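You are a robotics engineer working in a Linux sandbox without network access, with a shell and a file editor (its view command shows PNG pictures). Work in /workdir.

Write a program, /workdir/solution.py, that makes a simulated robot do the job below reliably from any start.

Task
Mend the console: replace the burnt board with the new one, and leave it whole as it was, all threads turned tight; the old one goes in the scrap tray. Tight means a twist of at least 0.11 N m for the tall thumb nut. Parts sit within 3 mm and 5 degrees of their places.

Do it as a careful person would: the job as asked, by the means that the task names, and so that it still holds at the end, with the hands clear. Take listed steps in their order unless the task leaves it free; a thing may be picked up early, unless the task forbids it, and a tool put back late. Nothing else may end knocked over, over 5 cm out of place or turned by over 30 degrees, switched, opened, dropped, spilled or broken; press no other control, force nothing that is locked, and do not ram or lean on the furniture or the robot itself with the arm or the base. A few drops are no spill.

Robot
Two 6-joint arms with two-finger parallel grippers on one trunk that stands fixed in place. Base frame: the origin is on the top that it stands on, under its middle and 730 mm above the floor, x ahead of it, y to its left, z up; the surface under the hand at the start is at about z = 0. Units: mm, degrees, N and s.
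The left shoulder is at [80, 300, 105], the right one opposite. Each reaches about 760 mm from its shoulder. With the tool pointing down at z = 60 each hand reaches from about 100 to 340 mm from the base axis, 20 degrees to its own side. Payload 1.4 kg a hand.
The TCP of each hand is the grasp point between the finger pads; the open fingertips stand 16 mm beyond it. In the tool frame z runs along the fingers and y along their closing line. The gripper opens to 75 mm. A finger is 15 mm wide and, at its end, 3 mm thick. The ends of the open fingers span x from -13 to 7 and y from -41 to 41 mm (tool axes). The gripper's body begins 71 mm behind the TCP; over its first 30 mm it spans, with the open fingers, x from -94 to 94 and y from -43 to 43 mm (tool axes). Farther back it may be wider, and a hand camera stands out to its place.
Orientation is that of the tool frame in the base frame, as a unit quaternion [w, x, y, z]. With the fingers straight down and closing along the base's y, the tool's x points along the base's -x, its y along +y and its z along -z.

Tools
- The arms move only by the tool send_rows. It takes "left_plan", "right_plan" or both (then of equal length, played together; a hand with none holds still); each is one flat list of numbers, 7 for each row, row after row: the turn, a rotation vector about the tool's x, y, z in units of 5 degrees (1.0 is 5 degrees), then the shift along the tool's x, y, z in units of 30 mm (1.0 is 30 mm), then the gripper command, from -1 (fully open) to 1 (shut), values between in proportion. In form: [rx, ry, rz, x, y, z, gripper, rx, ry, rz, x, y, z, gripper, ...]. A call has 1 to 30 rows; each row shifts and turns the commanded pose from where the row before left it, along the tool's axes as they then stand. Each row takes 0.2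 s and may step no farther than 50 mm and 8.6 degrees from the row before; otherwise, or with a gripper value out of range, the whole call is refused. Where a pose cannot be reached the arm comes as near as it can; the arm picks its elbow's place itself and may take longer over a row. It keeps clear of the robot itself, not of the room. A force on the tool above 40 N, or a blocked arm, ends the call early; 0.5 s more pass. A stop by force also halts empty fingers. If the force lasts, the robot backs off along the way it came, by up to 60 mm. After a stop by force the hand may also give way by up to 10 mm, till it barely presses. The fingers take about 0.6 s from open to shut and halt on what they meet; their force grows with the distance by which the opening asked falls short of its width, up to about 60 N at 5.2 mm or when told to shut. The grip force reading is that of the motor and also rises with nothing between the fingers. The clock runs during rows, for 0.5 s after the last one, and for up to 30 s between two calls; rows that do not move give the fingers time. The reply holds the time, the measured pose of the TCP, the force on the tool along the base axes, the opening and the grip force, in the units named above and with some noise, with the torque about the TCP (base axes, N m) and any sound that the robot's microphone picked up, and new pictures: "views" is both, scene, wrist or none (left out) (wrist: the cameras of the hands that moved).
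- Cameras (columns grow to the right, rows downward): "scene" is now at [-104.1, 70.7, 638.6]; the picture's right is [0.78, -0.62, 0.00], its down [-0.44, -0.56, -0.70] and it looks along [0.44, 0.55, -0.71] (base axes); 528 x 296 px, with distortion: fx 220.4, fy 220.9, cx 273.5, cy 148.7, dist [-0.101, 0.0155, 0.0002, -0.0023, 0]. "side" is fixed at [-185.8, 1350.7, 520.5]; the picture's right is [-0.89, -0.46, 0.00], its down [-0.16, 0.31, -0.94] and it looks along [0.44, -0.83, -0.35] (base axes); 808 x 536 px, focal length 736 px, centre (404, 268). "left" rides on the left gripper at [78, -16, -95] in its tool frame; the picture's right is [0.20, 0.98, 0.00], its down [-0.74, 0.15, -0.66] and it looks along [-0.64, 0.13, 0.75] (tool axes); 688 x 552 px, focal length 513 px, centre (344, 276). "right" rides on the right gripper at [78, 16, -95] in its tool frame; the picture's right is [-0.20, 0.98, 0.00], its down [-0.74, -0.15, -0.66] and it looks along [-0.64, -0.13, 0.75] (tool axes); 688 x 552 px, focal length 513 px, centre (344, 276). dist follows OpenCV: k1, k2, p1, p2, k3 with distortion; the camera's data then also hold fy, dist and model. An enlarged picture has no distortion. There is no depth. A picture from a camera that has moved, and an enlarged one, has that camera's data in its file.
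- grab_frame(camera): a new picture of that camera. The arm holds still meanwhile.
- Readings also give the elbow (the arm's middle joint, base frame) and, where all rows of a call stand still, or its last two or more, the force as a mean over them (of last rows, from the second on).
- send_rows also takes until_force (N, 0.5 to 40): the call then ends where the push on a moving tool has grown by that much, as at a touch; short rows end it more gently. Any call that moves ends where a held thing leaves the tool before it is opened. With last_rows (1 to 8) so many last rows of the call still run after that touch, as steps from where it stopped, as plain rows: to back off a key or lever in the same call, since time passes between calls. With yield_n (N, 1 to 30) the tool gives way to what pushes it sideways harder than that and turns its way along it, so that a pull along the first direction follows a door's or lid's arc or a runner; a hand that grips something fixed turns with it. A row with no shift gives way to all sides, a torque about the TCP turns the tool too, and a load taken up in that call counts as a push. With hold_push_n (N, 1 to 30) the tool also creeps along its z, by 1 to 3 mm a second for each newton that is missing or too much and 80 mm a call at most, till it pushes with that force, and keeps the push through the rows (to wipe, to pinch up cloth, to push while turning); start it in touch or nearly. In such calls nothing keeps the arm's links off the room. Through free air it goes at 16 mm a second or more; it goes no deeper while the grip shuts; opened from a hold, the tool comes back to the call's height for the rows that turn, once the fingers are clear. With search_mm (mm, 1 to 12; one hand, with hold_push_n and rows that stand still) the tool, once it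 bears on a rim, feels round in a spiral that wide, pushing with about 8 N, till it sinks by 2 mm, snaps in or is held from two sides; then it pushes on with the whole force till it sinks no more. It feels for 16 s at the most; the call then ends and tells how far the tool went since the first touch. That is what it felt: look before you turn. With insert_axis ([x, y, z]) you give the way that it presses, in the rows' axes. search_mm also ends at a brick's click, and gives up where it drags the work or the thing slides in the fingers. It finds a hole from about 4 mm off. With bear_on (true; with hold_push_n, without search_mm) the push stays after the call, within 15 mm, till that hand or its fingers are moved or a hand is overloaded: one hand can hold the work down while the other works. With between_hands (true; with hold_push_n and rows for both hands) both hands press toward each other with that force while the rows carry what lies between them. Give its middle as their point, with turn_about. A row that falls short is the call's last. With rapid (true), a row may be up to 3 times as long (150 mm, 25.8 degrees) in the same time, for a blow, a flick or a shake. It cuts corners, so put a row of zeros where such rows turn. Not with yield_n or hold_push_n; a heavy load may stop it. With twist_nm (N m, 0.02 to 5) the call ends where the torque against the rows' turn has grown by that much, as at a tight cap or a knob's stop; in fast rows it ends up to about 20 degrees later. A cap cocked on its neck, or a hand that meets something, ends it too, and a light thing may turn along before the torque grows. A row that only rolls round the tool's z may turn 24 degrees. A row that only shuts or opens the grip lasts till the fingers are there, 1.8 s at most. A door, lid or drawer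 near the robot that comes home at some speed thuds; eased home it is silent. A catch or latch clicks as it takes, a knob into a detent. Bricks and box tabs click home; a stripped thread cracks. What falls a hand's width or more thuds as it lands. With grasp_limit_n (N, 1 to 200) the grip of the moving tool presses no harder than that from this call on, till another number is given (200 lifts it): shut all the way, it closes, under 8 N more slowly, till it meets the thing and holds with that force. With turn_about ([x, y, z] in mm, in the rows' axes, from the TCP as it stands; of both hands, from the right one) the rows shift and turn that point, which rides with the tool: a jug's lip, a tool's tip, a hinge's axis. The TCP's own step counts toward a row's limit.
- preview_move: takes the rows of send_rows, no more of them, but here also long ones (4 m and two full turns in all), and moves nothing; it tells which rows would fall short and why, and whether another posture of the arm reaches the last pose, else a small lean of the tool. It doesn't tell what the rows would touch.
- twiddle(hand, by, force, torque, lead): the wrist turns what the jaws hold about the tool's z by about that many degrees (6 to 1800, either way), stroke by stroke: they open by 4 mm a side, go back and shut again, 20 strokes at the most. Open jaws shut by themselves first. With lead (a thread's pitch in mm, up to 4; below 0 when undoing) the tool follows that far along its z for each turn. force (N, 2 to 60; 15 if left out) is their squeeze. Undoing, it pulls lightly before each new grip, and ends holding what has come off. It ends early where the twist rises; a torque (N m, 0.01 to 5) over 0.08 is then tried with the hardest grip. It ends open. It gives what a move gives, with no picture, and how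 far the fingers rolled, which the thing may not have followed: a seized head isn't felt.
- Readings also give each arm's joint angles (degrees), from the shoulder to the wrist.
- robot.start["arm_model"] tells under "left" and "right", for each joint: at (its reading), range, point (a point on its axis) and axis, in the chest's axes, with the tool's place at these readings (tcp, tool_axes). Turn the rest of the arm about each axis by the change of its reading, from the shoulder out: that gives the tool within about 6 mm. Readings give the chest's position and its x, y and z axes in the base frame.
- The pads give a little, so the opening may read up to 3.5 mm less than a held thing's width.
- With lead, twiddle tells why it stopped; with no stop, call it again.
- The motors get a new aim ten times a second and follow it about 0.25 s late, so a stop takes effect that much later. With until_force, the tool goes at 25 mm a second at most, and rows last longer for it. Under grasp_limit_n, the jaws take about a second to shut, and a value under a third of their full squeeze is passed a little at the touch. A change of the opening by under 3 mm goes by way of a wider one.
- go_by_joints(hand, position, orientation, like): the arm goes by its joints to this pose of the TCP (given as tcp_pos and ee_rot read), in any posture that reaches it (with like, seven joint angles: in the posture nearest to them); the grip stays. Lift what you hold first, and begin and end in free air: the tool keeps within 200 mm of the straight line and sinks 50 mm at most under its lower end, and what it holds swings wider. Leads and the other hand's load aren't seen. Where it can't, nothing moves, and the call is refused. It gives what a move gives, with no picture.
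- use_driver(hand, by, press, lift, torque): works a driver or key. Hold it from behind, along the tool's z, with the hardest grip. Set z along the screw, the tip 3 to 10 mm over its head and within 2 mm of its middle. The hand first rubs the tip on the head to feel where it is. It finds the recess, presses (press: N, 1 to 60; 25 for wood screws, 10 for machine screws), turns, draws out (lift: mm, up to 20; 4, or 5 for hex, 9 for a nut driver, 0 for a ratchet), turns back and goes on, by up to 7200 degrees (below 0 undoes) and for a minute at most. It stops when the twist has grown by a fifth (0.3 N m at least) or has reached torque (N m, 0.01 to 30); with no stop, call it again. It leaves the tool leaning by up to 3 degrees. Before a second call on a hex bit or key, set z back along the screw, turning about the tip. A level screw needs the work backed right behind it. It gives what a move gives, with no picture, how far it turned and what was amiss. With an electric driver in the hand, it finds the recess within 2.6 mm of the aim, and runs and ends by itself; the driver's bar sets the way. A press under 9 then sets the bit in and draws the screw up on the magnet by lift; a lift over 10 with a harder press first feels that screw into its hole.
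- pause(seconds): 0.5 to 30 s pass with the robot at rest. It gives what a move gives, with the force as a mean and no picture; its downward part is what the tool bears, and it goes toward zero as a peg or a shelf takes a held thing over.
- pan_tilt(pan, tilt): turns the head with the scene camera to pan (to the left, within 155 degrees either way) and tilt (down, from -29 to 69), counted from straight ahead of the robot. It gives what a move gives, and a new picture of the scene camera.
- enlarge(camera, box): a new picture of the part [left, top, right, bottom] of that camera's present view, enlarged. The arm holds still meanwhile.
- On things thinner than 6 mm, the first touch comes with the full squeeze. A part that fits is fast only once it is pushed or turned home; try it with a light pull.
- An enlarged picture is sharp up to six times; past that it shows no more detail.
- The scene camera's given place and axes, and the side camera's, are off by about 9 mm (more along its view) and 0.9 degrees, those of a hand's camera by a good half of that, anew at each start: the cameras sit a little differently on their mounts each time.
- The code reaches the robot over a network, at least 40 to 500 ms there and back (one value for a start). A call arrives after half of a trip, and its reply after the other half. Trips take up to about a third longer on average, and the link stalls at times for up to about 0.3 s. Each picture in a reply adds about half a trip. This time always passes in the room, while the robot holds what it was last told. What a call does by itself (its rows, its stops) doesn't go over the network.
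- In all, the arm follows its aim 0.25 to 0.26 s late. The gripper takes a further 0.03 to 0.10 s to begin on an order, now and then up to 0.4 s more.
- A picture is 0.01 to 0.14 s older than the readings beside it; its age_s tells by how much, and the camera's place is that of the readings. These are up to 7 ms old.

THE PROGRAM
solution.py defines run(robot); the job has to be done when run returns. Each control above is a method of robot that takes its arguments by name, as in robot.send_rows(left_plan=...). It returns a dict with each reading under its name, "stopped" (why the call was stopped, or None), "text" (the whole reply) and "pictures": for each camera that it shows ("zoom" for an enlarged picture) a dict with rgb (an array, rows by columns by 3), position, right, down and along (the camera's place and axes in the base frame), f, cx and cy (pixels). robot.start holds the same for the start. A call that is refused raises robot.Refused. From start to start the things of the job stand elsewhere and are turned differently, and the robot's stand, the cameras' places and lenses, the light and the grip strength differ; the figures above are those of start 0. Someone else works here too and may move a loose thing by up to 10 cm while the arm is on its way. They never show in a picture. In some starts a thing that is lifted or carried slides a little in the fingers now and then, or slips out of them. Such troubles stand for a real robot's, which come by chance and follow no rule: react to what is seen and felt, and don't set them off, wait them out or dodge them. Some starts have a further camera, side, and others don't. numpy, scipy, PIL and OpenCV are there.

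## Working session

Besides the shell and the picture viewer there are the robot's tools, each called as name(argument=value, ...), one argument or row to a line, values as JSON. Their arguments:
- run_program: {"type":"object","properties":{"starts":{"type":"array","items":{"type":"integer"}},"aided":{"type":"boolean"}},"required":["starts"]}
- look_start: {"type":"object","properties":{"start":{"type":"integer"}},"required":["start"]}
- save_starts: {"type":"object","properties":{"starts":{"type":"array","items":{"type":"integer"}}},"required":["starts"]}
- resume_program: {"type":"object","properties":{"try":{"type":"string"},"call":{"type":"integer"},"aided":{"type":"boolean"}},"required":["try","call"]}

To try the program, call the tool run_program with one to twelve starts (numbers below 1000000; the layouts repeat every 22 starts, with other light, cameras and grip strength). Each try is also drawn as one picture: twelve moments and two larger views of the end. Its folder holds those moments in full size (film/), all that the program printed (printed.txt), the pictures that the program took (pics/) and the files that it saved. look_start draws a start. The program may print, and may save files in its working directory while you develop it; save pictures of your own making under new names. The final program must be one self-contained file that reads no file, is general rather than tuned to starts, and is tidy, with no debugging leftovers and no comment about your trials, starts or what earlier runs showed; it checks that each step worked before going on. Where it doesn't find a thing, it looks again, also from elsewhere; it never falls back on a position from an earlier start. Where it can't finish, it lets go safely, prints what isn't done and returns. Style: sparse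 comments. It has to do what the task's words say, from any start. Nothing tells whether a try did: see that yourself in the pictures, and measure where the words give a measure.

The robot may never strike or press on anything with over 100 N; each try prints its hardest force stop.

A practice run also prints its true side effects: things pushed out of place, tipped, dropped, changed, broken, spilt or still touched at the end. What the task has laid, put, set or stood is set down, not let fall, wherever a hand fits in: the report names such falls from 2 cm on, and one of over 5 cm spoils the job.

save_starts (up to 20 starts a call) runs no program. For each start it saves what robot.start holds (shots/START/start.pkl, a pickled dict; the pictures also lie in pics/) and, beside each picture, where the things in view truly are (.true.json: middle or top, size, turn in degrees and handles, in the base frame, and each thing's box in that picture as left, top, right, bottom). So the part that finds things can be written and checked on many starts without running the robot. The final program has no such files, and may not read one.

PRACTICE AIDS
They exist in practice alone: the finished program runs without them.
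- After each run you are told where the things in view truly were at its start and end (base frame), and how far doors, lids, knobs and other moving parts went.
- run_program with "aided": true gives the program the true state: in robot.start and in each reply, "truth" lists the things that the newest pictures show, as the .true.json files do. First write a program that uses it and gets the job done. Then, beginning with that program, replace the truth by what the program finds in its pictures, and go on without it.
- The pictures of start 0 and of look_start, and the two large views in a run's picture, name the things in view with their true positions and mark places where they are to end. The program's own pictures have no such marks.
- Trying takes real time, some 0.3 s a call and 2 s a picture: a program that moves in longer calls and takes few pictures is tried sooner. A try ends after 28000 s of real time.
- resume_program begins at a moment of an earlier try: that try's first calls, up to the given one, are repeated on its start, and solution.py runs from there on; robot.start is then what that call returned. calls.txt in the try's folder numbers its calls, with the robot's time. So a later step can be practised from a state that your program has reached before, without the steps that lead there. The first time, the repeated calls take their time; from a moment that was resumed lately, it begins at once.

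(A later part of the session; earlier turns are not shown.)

```bash
cd /workdir && cat src/00_geo.py src/10_solids.py src/20_view.py src/30_models.py
```

```text
from collections import namedtuple
from contextlib import suppress
from functools import lru_cache
from itertools import islice
from operator import itemgetter

import cv2
import numpy as np
from scipy.linalg import eigvalsh
from scipy.ndimage import distance_transform_edt
from scipy.spatial import ConvexHull
from scipy.spatial.transform import Rotation

inv = np.linalg.inv
norm = np.linalg.norm
DOWN = np.diag([-1.0, 1.0, -1.0, 1.0])


def twist(v):
    """Transform from a shift (mm) and a rotation vector (degrees)."""
    T = np.eye(4)
    T[:3, :3] = Rotation.from_rotvec(np.radians(v[3:])).as_matrix()
    T[:3, 3] = v[:3]
    return T


def untwist(T):
    return np.r_[T[:3, 3], np.degrees(Rotation.from_matrix(T[:3, :3]).as_rotvec())]


def at(x=0.0, y=0.0, z=0.0, yaw=0.0):
    return twist(np.array([x, y, z, 0, 0, yaw], float))


def tipped(angle, toward=0.0):
    return at(yaw=toward) @ twist(np.array([0, 0, 0, 0, angle, 0], float)) @ at(yaw=-toward)


def apply(T, points):
    return np.asarray(points, float) @ T[:3, :3].T + T[:3, 3]


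def gap_between(A, B):
    """Shift and turn, in base axes, that lead from pose A to pose B."""
    return np.r_[B[:3, 3] - A[:3, 3], untwist(B @ inv(A))[3:]]


def yaw_of(T):
    return np.degrees(np.arctan2(T[1, 0], T[0, 0]))


def tilt_of(T):
    return np.degrees(np.arccos(np.clip(T[2, 2], -1, 1)))


def leaning_of(T):
    """The bearing toward which a pose's z leans."""
    return np.degrees(np.arctan2(T[1, 2], T[0, 2]))


def wrap(angle):
    return (angle + 180) % 360 - 180


def level(T):
    return at(*T[:3, 3], yaw_of(T))


def lattice(*ranges):
    return np.stack(np.meshgrid(*ranges, indexing='ij'), -1).reshape(-1, len(ranges))


# Shapes and colours

# Red, green, blue; the least and the most light that it is seen in; the white that its sheen may add
COLOURS = {
    'mat': (72, 95, 117, 0.2, 1.25, 0), 'wood': (195, 160, 115, 0.25, 1.25, 0), 'green': (42, 110, 60, 0.1, 1.25, 40),
    'red': (165, 48, 41, 0.15, 1.25, 35), 'cream': (225, 210, 185, 0.25, 1.25, 0), 'orange': (235, 122, 69, 0.4, 1.25, 0),
    'yellow': (243, 200, 36, 0.12, 1.1, 45), 'amber': (170, 128, 34, 0.12, 2.4, 42), 'dark': (58, 56, 55, 0.1, 1.25, 0),
    'blue': (35, 45, 105, 0.3, 1.25, 0), 'navy': (40, 42, 66, 0.4, 1.25, 0), 'grey': (110, 104, 98, 0.55, 1.25, 0),
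    'brown': (70, 48, 28, 0.25, 1.25, 0), 'ochre': (190, 125, 55, 0.25, 1.25, 0),
}
NAMES = list(COLOURS)
TO_FEATURES = np.array([[0.15, 0.15, 0.15], [0.707, 0, -0.707], [-0.408, 0.816, -0.408]], np.float32)
FEATURE_STEPS = np.arange(0.8, 2.55, 0.05), np.arange(-1.2, 2.4, 0.03), np.arange(-1.1, 1.2, 0.03)


def features(rgb):
    """A damped log brightness and two log colour ratios."""
    return np.log(np.asarray(rgb, np.float32) + 6) @ TO_FEATURES.T


def likeness_table():
    """How like each colour each point of a grid over the features is."""
    grid, costs = np.float32(lattice(*FEATURE_STEPS)), []
    for *rgb, least, most, sheen in COLOURS.values():
        light, white = lattice(np.geomspace(least, most, 9), np.unique(np.linspace(-0.6, 1, 7) * sheen)).T[..., None]
        shades = features(np.minimum(light * (rgb + white), 255))
        costs.append(((shades ** 2).sum(1)[:, None] - 2 * shades @ grid.T).min(0) + (grid ** 2).sum(1))
    return np.exp((0.75 * np.min(costs, 0) - costs) / 0.025)


PALETTE = features([c[:3] for c in COLOURS.values()])
LIKENESS = likeness_table()


class Solid:
    """A convex body between two rings of corners; edged: whether its edges show in a picture."""

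    def __init__(self, low, high, colour, edged=True):
        corners = np.r_[low, high]
        self.planes = np.unique(ConvexHull(corners).equations.round(6), axis=0)
        self.middle = corners.mean(0)
        self.radius = norm(corners - self.middle, axis=1).max()
        self.colour, self.corners, self.edged = NAMES.index(colour), corners, edged
        self.edges = [*zip(high, np.roll(high, 1, 0))]
        if norm(high[0] - low[0]) > 0.5:
            self.edges += [*zip(low, high), *zip(low, np.roll(low, 1, 0))]


def ring(x0, x1, y0, y1, z, r=0.0):
    if not r:
        return np.array([[x1, y1, z], [x0, y1, z], [x0, y0, z], [x1, y0, z]], float)
    centres = ring(x0 + r, x1 - r, y0 + r, y1 - r, z)
    angles = np.radians(np.arange(4)[:, None] * 90 + np.linspace(0, 90, 5 if r > 4 else 3))
    return (centres[:, None] + r * np.stack([np.cos(angles), np.sin(angles), 0 * angles], 2)).reshape(-1, 3)


def circle(x, y, r, z):
    angles = np.radians(np.arange(0, 360, 15 if r > 3 else 30))
    r *= 1.006 if r > 3 else 1.023
    return np.c_[x + r * np.cos(angles), y + r * np.sin(angles), 0 * angles + z]


def box(x0, x1, y0, y1, z0, z1, colour, r=0.0, edged=True):
    return Solid(ring(x0, x1, y0, y1, z0, r), ring(x0, x1, y0, y1, z1, r), colour, edged)


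def disc(x, y, r, z0, z1, colour, edged=True):
    return Solid(circle(x, y, r, z0), circle(x, y, r, z1), colour, edged)


class Shape:
    """Solids, the first of which gives the main colour, with points along their edges; period: the turn after which it looks alike."""

    def __init__(self, solids, spacing=2.0, period=360):
        self.solids, self.period = solids, period
        self.corners = np.concatenate([s.corners for s in solids])
        self.middle = (self.corners.min(0) + self.corners.max(0)) / 2
        samples = []
        for index, solid in enumerate(solids):
            for a, b in solid.edges:
                length = norm(b - a)
                if length > 0.05:
                    n = max(1, round(length / spacing))
                    along = (np.arange(n)[:, None] + 0.5) / n
                    samples.append(np.c_[a + along * (b - a), np.tile([*(b - a) / length, index, solid.edged], (n, 1))])
        samples = np.concatenate(samples)
        self.wire, samples = samples[:, :3], samples[samples[:, 7] > 0]
        self.points, self.tangents, self.owners = samples[:, :3], samples[:, 3:6], samples[:, 6].astype(int)


def cast(rays, placed):
    """First hits of unit rays from the camera on (shape, pose in the camera) pairs."""
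    n = len(rays)
    depth, normal = np.full(n, 1e6), np.zeros((n, 3))
    colour, item, owner = np.full((3, n), -1)
    for number, (shape, pose) in enumerate(placed):
        eye, ways = inv(pose)[:3, 3], rays @ pose[:3, :3]
        for index, solid in enumerate(shape.solids):
            offset = solid.middle - eye
            near = np.flatnonzero((ways @ offset) ** 2 > offset @ offset - solid.radius ** 2)
            if not len(near):
                continue
            slope = ways[near] @ solid.planes[:, :3].T + 1e-12
            reach = -(solid.planes[:, :3] @ eye + solid.planes[:, 3]) / slope
            entries = np.where(slope < 0, reach, -1e9)
            entry = entries.max(1)
            hit = (entry < np.where(slope > 0, reach, 1e9).min(1)) & (entry > 0) & (entry < depth[near])
            near = near[hit]
            depth[near], colour[near], item[near], owner[near] = entry[hit], solid.colour, number, index
            normal[near] = solid.planes[entries[hit].argmax(1), :3] @ pose[:3, :3].T
    return depth, normal, colour, item, owner


# Seeing

def camera_pose(picture):
    T = np.eye(4)
    T[:3, :3] = Rotation.from_matrix(np.c_[picture['right'], picture['down'], picture['along']]).as_matrix()
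    T[:3, 3] = picture['position']
    return T


class View:
    """One picture, white-balanced on the mat, with the camera's pose in the base frame."""

    def __init__(self, picture, pose=None):
        self.rgb, self.f = picture['rgb'], picture['f']
        self.centre = np.array([picture['cx'], picture['cy']]) - 0.5
        self.size = np.array(self.rgb.shape[1::-1])
        self.pose = camera_pose(picture) if pose is None else pose
        self.features = cv2.GaussianBlur(features(self.rgb), (0, 0), 0.9)
        self.light = cv2.GaussianBlur(np.float32(self.rgb / 255) ** 2.2, (0, 0), 0.7)
        self.hidden = np.zeros(self.rgb.shape[:2], bool)
        self.likeness = self.classify()
        self.ground = np.argmax([self.blurred(name, 25) for name in NAMES[:4]], 0).ravel()

    def classify(self):
        flat = self.features.reshape(-1, 3)
        mat = flat[(flat[:, 0] > 1.75) & (flat[:, 1] < -0.1) & (abs(flat[:, 2] - 0.03) < 0.12)]
        tint = np.median(mat, 0) - PALETTE[0] if len(mat) > 0.02 * len(flat) else np.array([0, 0.05, 0])
        index = [np.rint((f - steps[0]) / (steps[1] - steps[0])).astype(int) for f, steps in zip((flat - tint * [0, 1, 1]).T, FEATURE_STEPS)]
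        return LIKENESS[:, np.ravel_multi_index(index, [len(steps) for steps in FEATURE_STEPS], mode='clip')]

    def blurred(self, name, width):
        return cv2.blur(self.likeness[NAMES.index(name)].reshape(self.hidden.shape), (width, width))

    def hide(self, shape, pose, margin=4):
        cover = np.zeros(self.hidden.shape, np.uint8)
        for solid in shape.solids:
            outline = np.clip(self.project(apply(pose, solid.corners)), -9000, 9000).astype(np.int32)
            cv2.fillConvexPoly(cover, cv2.convexHull(outline), 1)
        self.hidden = self.hidden | (cv2.dilate(cover, np.ones((2 * margin + 1,) * 2)) > 0)

    def project(self, points):
        return points[..., :2] / np.maximum(points[..., 2:], 1) * self.f + self.centre

    def rays(self, pixels):
        rays = np.c_[(pixels - self.centre) / self.f, np.ones(len(pixels))]
        return rays / norm(rays, axis=1)[:, None]

    def on_level(self, pixels, z):
        ways = self.rays(pixels) @ self.pose[:3, :3].T
        return self.pose[:3, 3] + ways * (z - self.pose[2, 3]) / np.minimum(ways[:, 2:], -0.01)

    def place(self, pixels):
        """Flat pixel numbers, and whether the picture shows the room there."""
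        x, y = pixels[..., 0] + 0.5, pixels[..., 1] + 0.5
        inside = (x > 2) & (x < self.size[0] - 2) & (y > 2) & (y < self.size[1] - 2)
        number = (y.astype(int) * self.size[0] + x.astype(int)) * inside
        return number, inside & ~self.hidden.ravel()[number]

    def shows(self, pixels):
        return self.place(pixels)[1]


class Probes:
    """Points on and around the first placed shape, in its frame, with the colours expected there."""

    def __init__(self, view, placed, most=40):
        shape, pose = placed[0]
        pixels = np.clip(view.project(apply(pose, shape.corners)), -60, view.size + 60)
        low, high = pixels.min(0), pixels.max(0)
        cell = max(np.sqrt(np.prod(high - low)) / 26, 0.7)
        xs, ys = (np.arange(a - 3.3 * cell, b + 3.3 * cell, cell) for a, b in zip(low, high))
        rays = view.rays(lattice(xs, ys))
        depth, _, colour, item, _ = cast(rays, placed)
        away, (i, j) = distance_transform_edt((item != 0).reshape(len(xs), -1), return_indices=True)
        depth = np.where(item < 0, depth[(i * len(ys) + j).ravel()], depth)
        index, weights = [], []
        for kind in np.unique(colour):
            group = np.flatnonzero((colour == kind) & (away.ravel() < 3.1))
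            if len(group):
                index.append(group[np.linspace(0, len(group) - 1, min(most, len(group))).astype(int)])
                weights.append(np.full(len(index[-1]), len(group) ** 0.6 / len(index[-1])))
        index, weights = np.concatenate(index), np.concatenate(weights)
        self.view, self.weights = view, weights / weights.sum()
        self.points = apply(inv(pose), rays[index] * np.minimum(depth[index], 3000)[:, None])
        self.around = colour[index] < 0
        self.colours = np.where(self.around, shape.solids[0].colour, colour[index])

    def score(self, points):
        """From 0 to 1 for each set of the points, given in the camera; unseen ones count as 0.4."""
        number, shown = self.view.place(self.view.project(points))
        like = self.view.likeness[self.colours, number]
        return np.where(shown, np.where(self.around, 1 - like, like), 0.4) @ self.weights


def resemblance(view, placed):
    probes = Probes(view, placed)
    return probes.score(apply(placed[0][1], probes.points))


def glint(view, shape, pose):
    """How much the brightest streak on a shape stands out from the rest of its colour."""
    number, shown = view.place(view.project(apply(pose, 0.8 * shape.wire + 0.2 * shape.middle)))
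    number = number[shown & (view.likeness[shape.solids[0].colour, number] > 0.5)]
    return np.ptp(np.percentile(view.features[..., 0].ravel()[number], [80, 99])) if len(number) > 50 else 0


def along_with(placed, pose):
    change = pose @ inv(placed[0][1])
    return [(shape, change @ old) for shape, old in placed]


def sweep(view, placed, reach, count=4):
    """The best few poses within reach (mm) of the given one, at its height and tilt."""
    shape, pose = placed[0]
    flat = inv(view.pose) @ at(*apply(view.pose @ pose, shape.middle))
    size = np.ptp(shape.corners[:, :2], axis=0).mean()
    step = size / 11
    shifts = lattice(*[np.arange(-(reach // step), reach // step + 1) * step] * 2, [0.0])
    middles = view.project(apply(flat, shifts))
    number, shown = view.place(middles)
    width = int(size * view.f / flat[2, 3]) + 1
    likely = view.blurred(NAMES[shape.solids[0].colour], width).ravel()[number] > 0.12
    shifts = shifts[np.where(shown, likely, ((middles > -width / 2) & (middles < view.size + width / 2)).all(1))]
    if not len(shifts):
        return []
    yaws = 15 * (np.arange(np.ceil(shape.period / 15)) - shape.period // 30)
    moves = (shifts @ flat[:3, :3].T)[:, None].astype(np.float32)
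    scores = []
    for yaw in yaws:
        turned = flat @ at(yaw=yaw) @ inv(flat) @ pose
        probes = Probes(view, along_with(placed, turned), 16)
        scores.append(probes.score(apply(turned, probes.points).astype(np.float32) + moves))
    scores, found = np.array(scores), []
    for _ in range(count):
        i, j = np.unravel_index(scores.argmax(), scores.shape)
        if scores[i, j] > 0.42:
            found.append(flat @ at(*shifts[j], yaws[i]) @ inv(flat) @ pose)
        scores[np.ix_(abs(wrap(yaws - yaws[i])) < 50, norm(shifts - shifts[j], axis=1) < 0.4 * size)] = 0
    return found


def fit_colours(view, placed, spread):
    """Improves the first shape's pose by sampling; spread says how far it may be off, along its own axes."""
    random, start = np.random.default_rng(0), placed[0][1]
    mean, variance = np.zeros(6), np.eye(6)
    for _ in range(2):
        probes = Probes(view, along_with(placed, start @ twist(mean * spread)))
        for _ in range(5):
            trials = random.multivariate_normal(mean, variance, 300)
            moves = trials * spread
            points = probes.points @ Rotation.from_rotvec(-np.radians(moves[:, 3:])).as_matrix() + moves[:, None, :3]
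            scores = probes.score(apply(start, points))
            best = np.argsort(0.004 * (trials ** 2).sum(1) - scores)[:30]
            mean, variance = trials[best].mean(0), 1.3 * np.cov(trials[best].T) + 0.1 * variance
    return start @ twist(mean * spread), scores[best].mean()


def visible_edges(view, placed):
    """The first shape's edge points that the view should show, each with the colour step across it."""
    shape, pose = placed[0]
    points = apply(pose, shape.points)
    pixels = view.project(points)
    ahead = view.project(points + 0.1 * shape.tangents @ pose[:3, :3].T) - pixels
    keep = np.flatnonzero(view.shows(pixels) & (norm(ahead, axis=1) > 1e-4))
    across = (ahead[keep] / norm(ahead[keep], axis=1)[:, None])[:, ::-1] * [1, -1]
    sides = np.r_[pixels[keep] + 1.5 * across, pixels[keep] - 1.5 * across]
    depth, normal, colour, item, owner = (a.reshape(2, len(keep), *a.shape[1:]) for a in cast(view.rays(sides), placed))
    colour = np.where(item < 0, view.ground[view.place(pixels[keep])[0]], colour)
    beyond = depth - norm(points[keep], axis=1)
    own = ((item == 0) & (owner == shape.owners[keep]) & (abs(beyond) < 3)).any(0) & (beyond > -3).all(0)
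    up = np.where(item < 0, 1, normal @ view.pose[2, :3])
    shaded = PALETTE[colour] + np.log(0.5 + 0.5 * np.clip(up, 0, 1))[..., None] * [0.45, 0, 0]
    crease = (colour[0] == colour[1]) & ((normal[0] * normal[1]).sum(1) < 0.5) & (colour[0] != NAMES.index('dark'))
    good = own & ((colour[0] != colour[1]) | crease)
    step = np.where(crease[:, None], 0, shaded[0] - shaded[1])
    return keep[good], across[good], step[good]


def sample(image, pixels):
    x, y = pixels.reshape(len(pixels), -1, 2).astype(np.float32).transpose(2, 0, 1)
    return cv2.remap(image, x, y, cv2.INTER_LINEAR, borderMode=cv2.BORDER_REPLICATE).reshape(*pixels.shape[:-1], 3)


def find_edges(view, pixels, across, step, reach):
    """The three strongest fitting edges along each normal: offsets (px) and strengths."""
    offsets = np.arange(-reach - 2, reach + 3)
    line = pixels[:, None] + offsets[:, None] * across[:, None]
    profile = sample(view.features, line)
    slope = profile[:, 2:] - profile[:, :-2]
    size = norm(step, axis=1)[:, None]
    coloured = np.einsum('nsc,nc->ns', slope, step) / np.maximum(size, 0.3) ** 2
    score = np.where(size > 0, coloured, abs(slope[..., 0]) / 0.4)
    left, mid, right = score[:, :-2], score[:, 1:-1], score[:, 2:]
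    peaks = np.where((mid > left) & (mid >= right) & (mid > 0.07) & view.shows(line[:, 2:-2]), mid, 0)
    best = np.argsort(-peaks, 1)[:, :3]
    found, window = offsets[2:-2][best], np.arange(-3, 4)
    for _ in range(2):  # blur moves an edge unless it is measured in linear light
        light = sample(view.light, pixels[:, None, None] + (found[..., None] + window)[..., None] * across[:, None, None])
        rise = np.einsum('nksc,nkc->nks', np.diff(light, axis=2), light[:, :, -2] - light[:, :, 1]).clip(0) ** 2
        found = found + rise @ (window[1:] - 0.5) / (rise.sum(2) + 1e-20)
    return found, np.minimum(np.take_along_axis(peaks, best, 1), 0.35) / 0.35


def pixel_jacobian(view, pose, points):
    """Pixels per mm and degree of a small motion in the points' own frame."""
    x, y, z = apply(pose, points).T
    lens = np.array([[z ** 0, 0 * z, -x / z], [0 * z, z ** 0, -y / z]]).transpose(2, 0, 1)
    shift = view.f / z[:, None, None] * lens @ pose[:3, :3]
    return np.concatenate([shift, np.radians(np.cross(points[:, None], shift))], 2)


def fit_edges(view, placed, spread, expected=None, reaches=(12, 6, 3)):
    """Sharpens the first shape's pose; gives it with the share of its edges that were met, in the worst direction."""
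    shape, pose = placed[0]
    expected = pose if expected is None else expected
    stiffness = np.diag(1 / np.square(spread, dtype=float))
    for reach in reaches:
        index, across, step = visible_edges(view, along_with(placed, pose))
        if len(index) < 12:
            return pose, 0.0
        points = shape.points[index]
        origin = view.project(apply(pose, points))
        offsets, strengths = find_edges(view, origin, across, step, reach)
        for scale in np.geomspace(0.6 * reach, max(0.8, 0.2 * reach), 6):
            misses = offsets - ((view.project(apply(pose, points)) - origin) * across).sum(1)[:, None]
            weights = strengths / (1 + (misses / scale) ** 2) ** 2
            pick = np.arange(len(index)), weights.argmax(1)
            miss, weight = misses[pick], weights[pick] * 0.3 / scale
            J = np.einsum('nk,nkj->nj', across, pixel_jacobian(view, pose, points))
            pull = J.T * weight @ miss - stiffness @ untwist(inv(expected) @ pose)
            pose = pose @ twist(np.linalg.solve(J.T * weight @ J + stiffness, pull))
    met = (abs(miss) < 1.3) & (strengths[pick] > 0)
    flat = J[:, :2] / (norm(J[:, :3], axis=1)[:, None] + 1e-6)
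    shares = eigvalsh(flat[met].T @ flat[met], flat.T @ flat + np.eye(2))
    return pose, shares.min()


def locate(view, placed, spread, reach=0, least=0.5, tries=None):
    """The first shape's pose near the given one, or within reach of it and turned any way; None if it isn't there."""
    guess = placed[0][1]

    def starts():
        yield guess, guess
        rough = fit_colours(view, placed, spread)[0]
        yield rough, guess
        for far in sweep(view, placed, reach) if reach else []:
            yield fit_colours(view, along_with(placed, far), spread)[0], far
        for way in np.radians(np.arange(0, 720, 45)):
            yield rough @ at(*spread[:2] * [np.cos(way), np.sin(way)] * (1 + way // 6.28)), guess

    best, best_share = None, least
    for count, (start, expected) in enumerate(islice(starts(), tries)):
        pose, share = fit_edges(view, along_with(placed, start), spread, expected)
        if share > best_share:
            if resemblance(view, along_with(placed, pose)) > 0.45:
                best, best_share = pose, share
        if count and best_share > 0.75:
            break
    return best, best_share


def locate_colours(view, placed, spread, reach):
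    """Poses that suit the first shape's colours, near the given one or within reach of it, with their scores; the best first."""
    starts = [placed[0][1], *(sweep(view, placed, reach, 5) if reach else [])]
    return sorted((fit_colours(view, along_with(placed, start), spread) for start in starts), key=itemgetter(1), reverse=True)


def locate_tray(view, guess):
    """The pose whose outline takes in most red and least else, even if little of it shows."""
    span = np.arange(-220, 221, 5.0)
    cells = lattice(span, span, [0.0])
    number, shown = view.place(view.project(apply(inv(view.pose), cells + guess[:3, 3] + [0, 0, 11])))
    red = (shown * (2 * view.blurred('red', 5).ravel()[number] - 1)).reshape(len(span), -1)
    best, best_score = None, 70
    for turn in range(-90, 90, 6):
        outline = np.float64((abs(apply(at(yaw=-yaw_of(guess) - turn), cells)[:, :2]) < [66, 51]).all(1))
        scores = cv2.filter2D(red, -1, outline.reshape(red.shape), borderType=cv2.BORDER_CONSTANT).ravel()
        scores -= 0.15 * norm(cells, axis=1) + 0.15 * abs(turn)
        if scores.max() > best_score:
            best, best_score = inv(view.pose) @ at(*cells[scores.argmax()]) @ guess @ at(yaw=turn), scores.max()
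    return best


def locate_fingers(view, fingers, nominal):
    """The tool's pose in its own camera, from a picture of the open fingers."""
    index, across, step = visible_edges(view, [(fingers, nominal)])
    light = cv2.GaussianBlur(view.features[..., 0], (0, 0), 2.5)
    slope = np.dstack([cv2.Sobel(light, -1, 1, 0), cv2.Sobel(light, -1, 0, 1)]) / 8
    shifts = lattice(np.arange(-12, 12.1, 0.8), np.arange(-12, 12.1, 0.8), np.arange(-21, 21.1, 1.5))
    pixels = view.project(apply(nominal, fingers.points[index]) + shifts[:, None])
    x, y = np.clip(pixels, 0, view.size - 1).round().astype(int).T
    scores = np.clip((slope[y, x] * (across * np.sign(step[:, :1]))[:, None]).sum(2), -0.005, 0.015).mean(0)
    return fit_edges(view, [(fingers, at(*shifts[scores.argmax()]) @ nominal)], [5, 5, 5, 0.35, 0.35, 0.35], reaches=(10, 6, 3, 2))


# What the things look like, each in its own frame with z = 0 at its foot

@lru_cache(64)
def finger_shape(gap):
    sections = [(16, -5.3, 0, 2.8), (-10.3, -26.8, 0.45, 7.4), (-46, -61, 3.25, 22.3),
                (-53, -67, 3.3, 25), (-70, -70, 3.3, 27)]
    solids = []
    for side in (-1, 1):
        rings = [ring(back, 7, side * (gap / 2 + inner), side * (gap / 2 + outer), z) for z, back, inner, outer in sections]
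        solids += [Solid(rings[k + 1], rings[k], 'dark', edged=k < 2) for k in range(4)]
    return Shape(solids)


def base_shape():
    floor = 8.3
    rims = [ring(-95 + d, 95 - d, -68 + d, 68 - d, z, 11.2 - d) for z in (floor, 24) for d in (0, 3.1)]
    solids = [box(-95, 95, -68, 68, 0, floor - 0.15, 'dark', 11.2), box(-93, 93, -66, 66, 1, floor, 'green', 11, edged=False)]
    for k in range(len(rims[0])):
        low, high = (np.array([out[k - 1], out[k], ins[k], ins[k - 1]]) for out, ins in (rims[:2], rims[2:]))
        solids.append(Solid(low, high, 'dark'))
    for s in (-1, 1):
        solids += [box(s * 50, s * 76, t * 62.5, t * 64.8, floor, 28.8, 'dark') for t in (-1, 1)]
        solids += [box(s * 89.4, s * 91.8, -6, 6, floor, 28.8, 'dark'),
                   box(-38, 38, 24 + s * 7.5, 24 + s * 10.7, floor, 22.1, 'dark'),
                   box(s * 38.3, s * 41.6, 18, 30, floor, 22.1, 'dark')]
    solids += [box(-38.5, 38.5, 16.5, 31.5, floor, 12.2, 'dark', edged=False), box(-31, 31, 23, 25, 12.2, 12.22, 'amber'),
               box(-46, -27.7, -46.1, -40.7, floor, 13.9, 'cream', edged=False), disc(-18, -28, 2.1, 14, 22, 'grey', edged=False)]
    solids += [disc(x, y, 4, 13.98, 14, 'amber') for x, y in ((-18, -28), (-62, -14), (-62, -42))]
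    chips = [(-69, -54.8, 39.6, 48.6), (54.9, 66.1, 44.1, 51.9), (22, 39, -31, -13),
             (55.9, 69.1, -16.5, -7.4), (55.9, 69.1, -38.6, -29.5), (21.8, 31.1, -51.5, -44.5)]
    return Shape(solids + [box(*chip, floor, floor + 0.02, 'dark') for chip in chips])


def shell_shape():
    return Shape([box(-95, 95, -68, 68, 0, 20, 'cream', 11.5), box(-50.3, 50.3, 7.9, 40.1, 20, 33.8, 'dark'),
                  disc(62.3, -38.3, 9.2, 20, 20.02, 'orange')])


def cartridge_shape():
    def on_front(outline, depth, colour):
        flat = outline[:, [0, 2, 1]]
        return Solid(flat - [0, 7, 0], flat - [0, 7 + depth, 0], colour)
    return Shape([box(-38, 38, -7, 7, 0, 78, 'red', 1.4), on_front(ring(-31.9, 31.9, 47.4, 74.8, 0), 0.03, 'navy'),
                  on_front(circle(-20.5, 61.3, 8.6, 0), 0.06, 'yellow')], period=180)


def board_shape(burnt):
    solids = [box(-30, 30, -20, 20, 1.58, 1.6, 'amber', 2.2),
              box(-26, -6, -14, 6, 1.6, 15.5, 'brown' if burnt else 'yellow', 1.2),
              box(-26.2, -5.8, -7, -1, 1.6, 15.6, 'dark'),
              box(-29.95, 29.95, -19.95, 19.95, 0, 1.58, 'dark', 2.2, edged=False),
              box(-29.85, 29.85, -19.85, 19.85, 0, -0.02, 'amber', 2.2)]
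    for side in (-1, 1):
        sound = side > 0 or not burnt
        solids += [disc(2, 11 * side, 4.2, 1.6, 12.1, 'blue' if sound else 'dark', sound),
                   disc(2, 11 * side, 3.35, 12.1, 12.12, 'grey', sound),
                   box(14.8, 21.2, 14 * side - 1.9, 14 * side + 1.9, 1.6, 1.64, 'dark', edged=sound)]
    if burnt:
        solids.append(disc(8, -7, 12, -0.03, 1.61, 'brown', edged=False))
    return Shape(solids, 1.5)


@lru_cache
def nut_shape(lie='upright'):
    stem = 5.2 if lie == 'on its side' else 6  # on its side, the shiny flanks mirror the ground
    solids = [disc(0, 0, 9.16, 21.98, 22, 'amber'), disc(0, 0, 9.15, 13, 21.98, 'amber', lie != 'upright'),
              disc(0, 0, stem, 0, 13, 'amber'), disc(0, 0, 2.27, 22, 22.02, 'dark'), disc(0, 0, 2.27, 0, -0.02, 'dark')]
    return Shape(solids, 1, period=360 if lie == 'on its side' else 1)


def tray_shape():
    return Shape([Solid(ring(-63, 63, -47, 47, 0, 11), ring(-65, 65, -50, 50, 22, 12), 'red')], 3, period=180)
```

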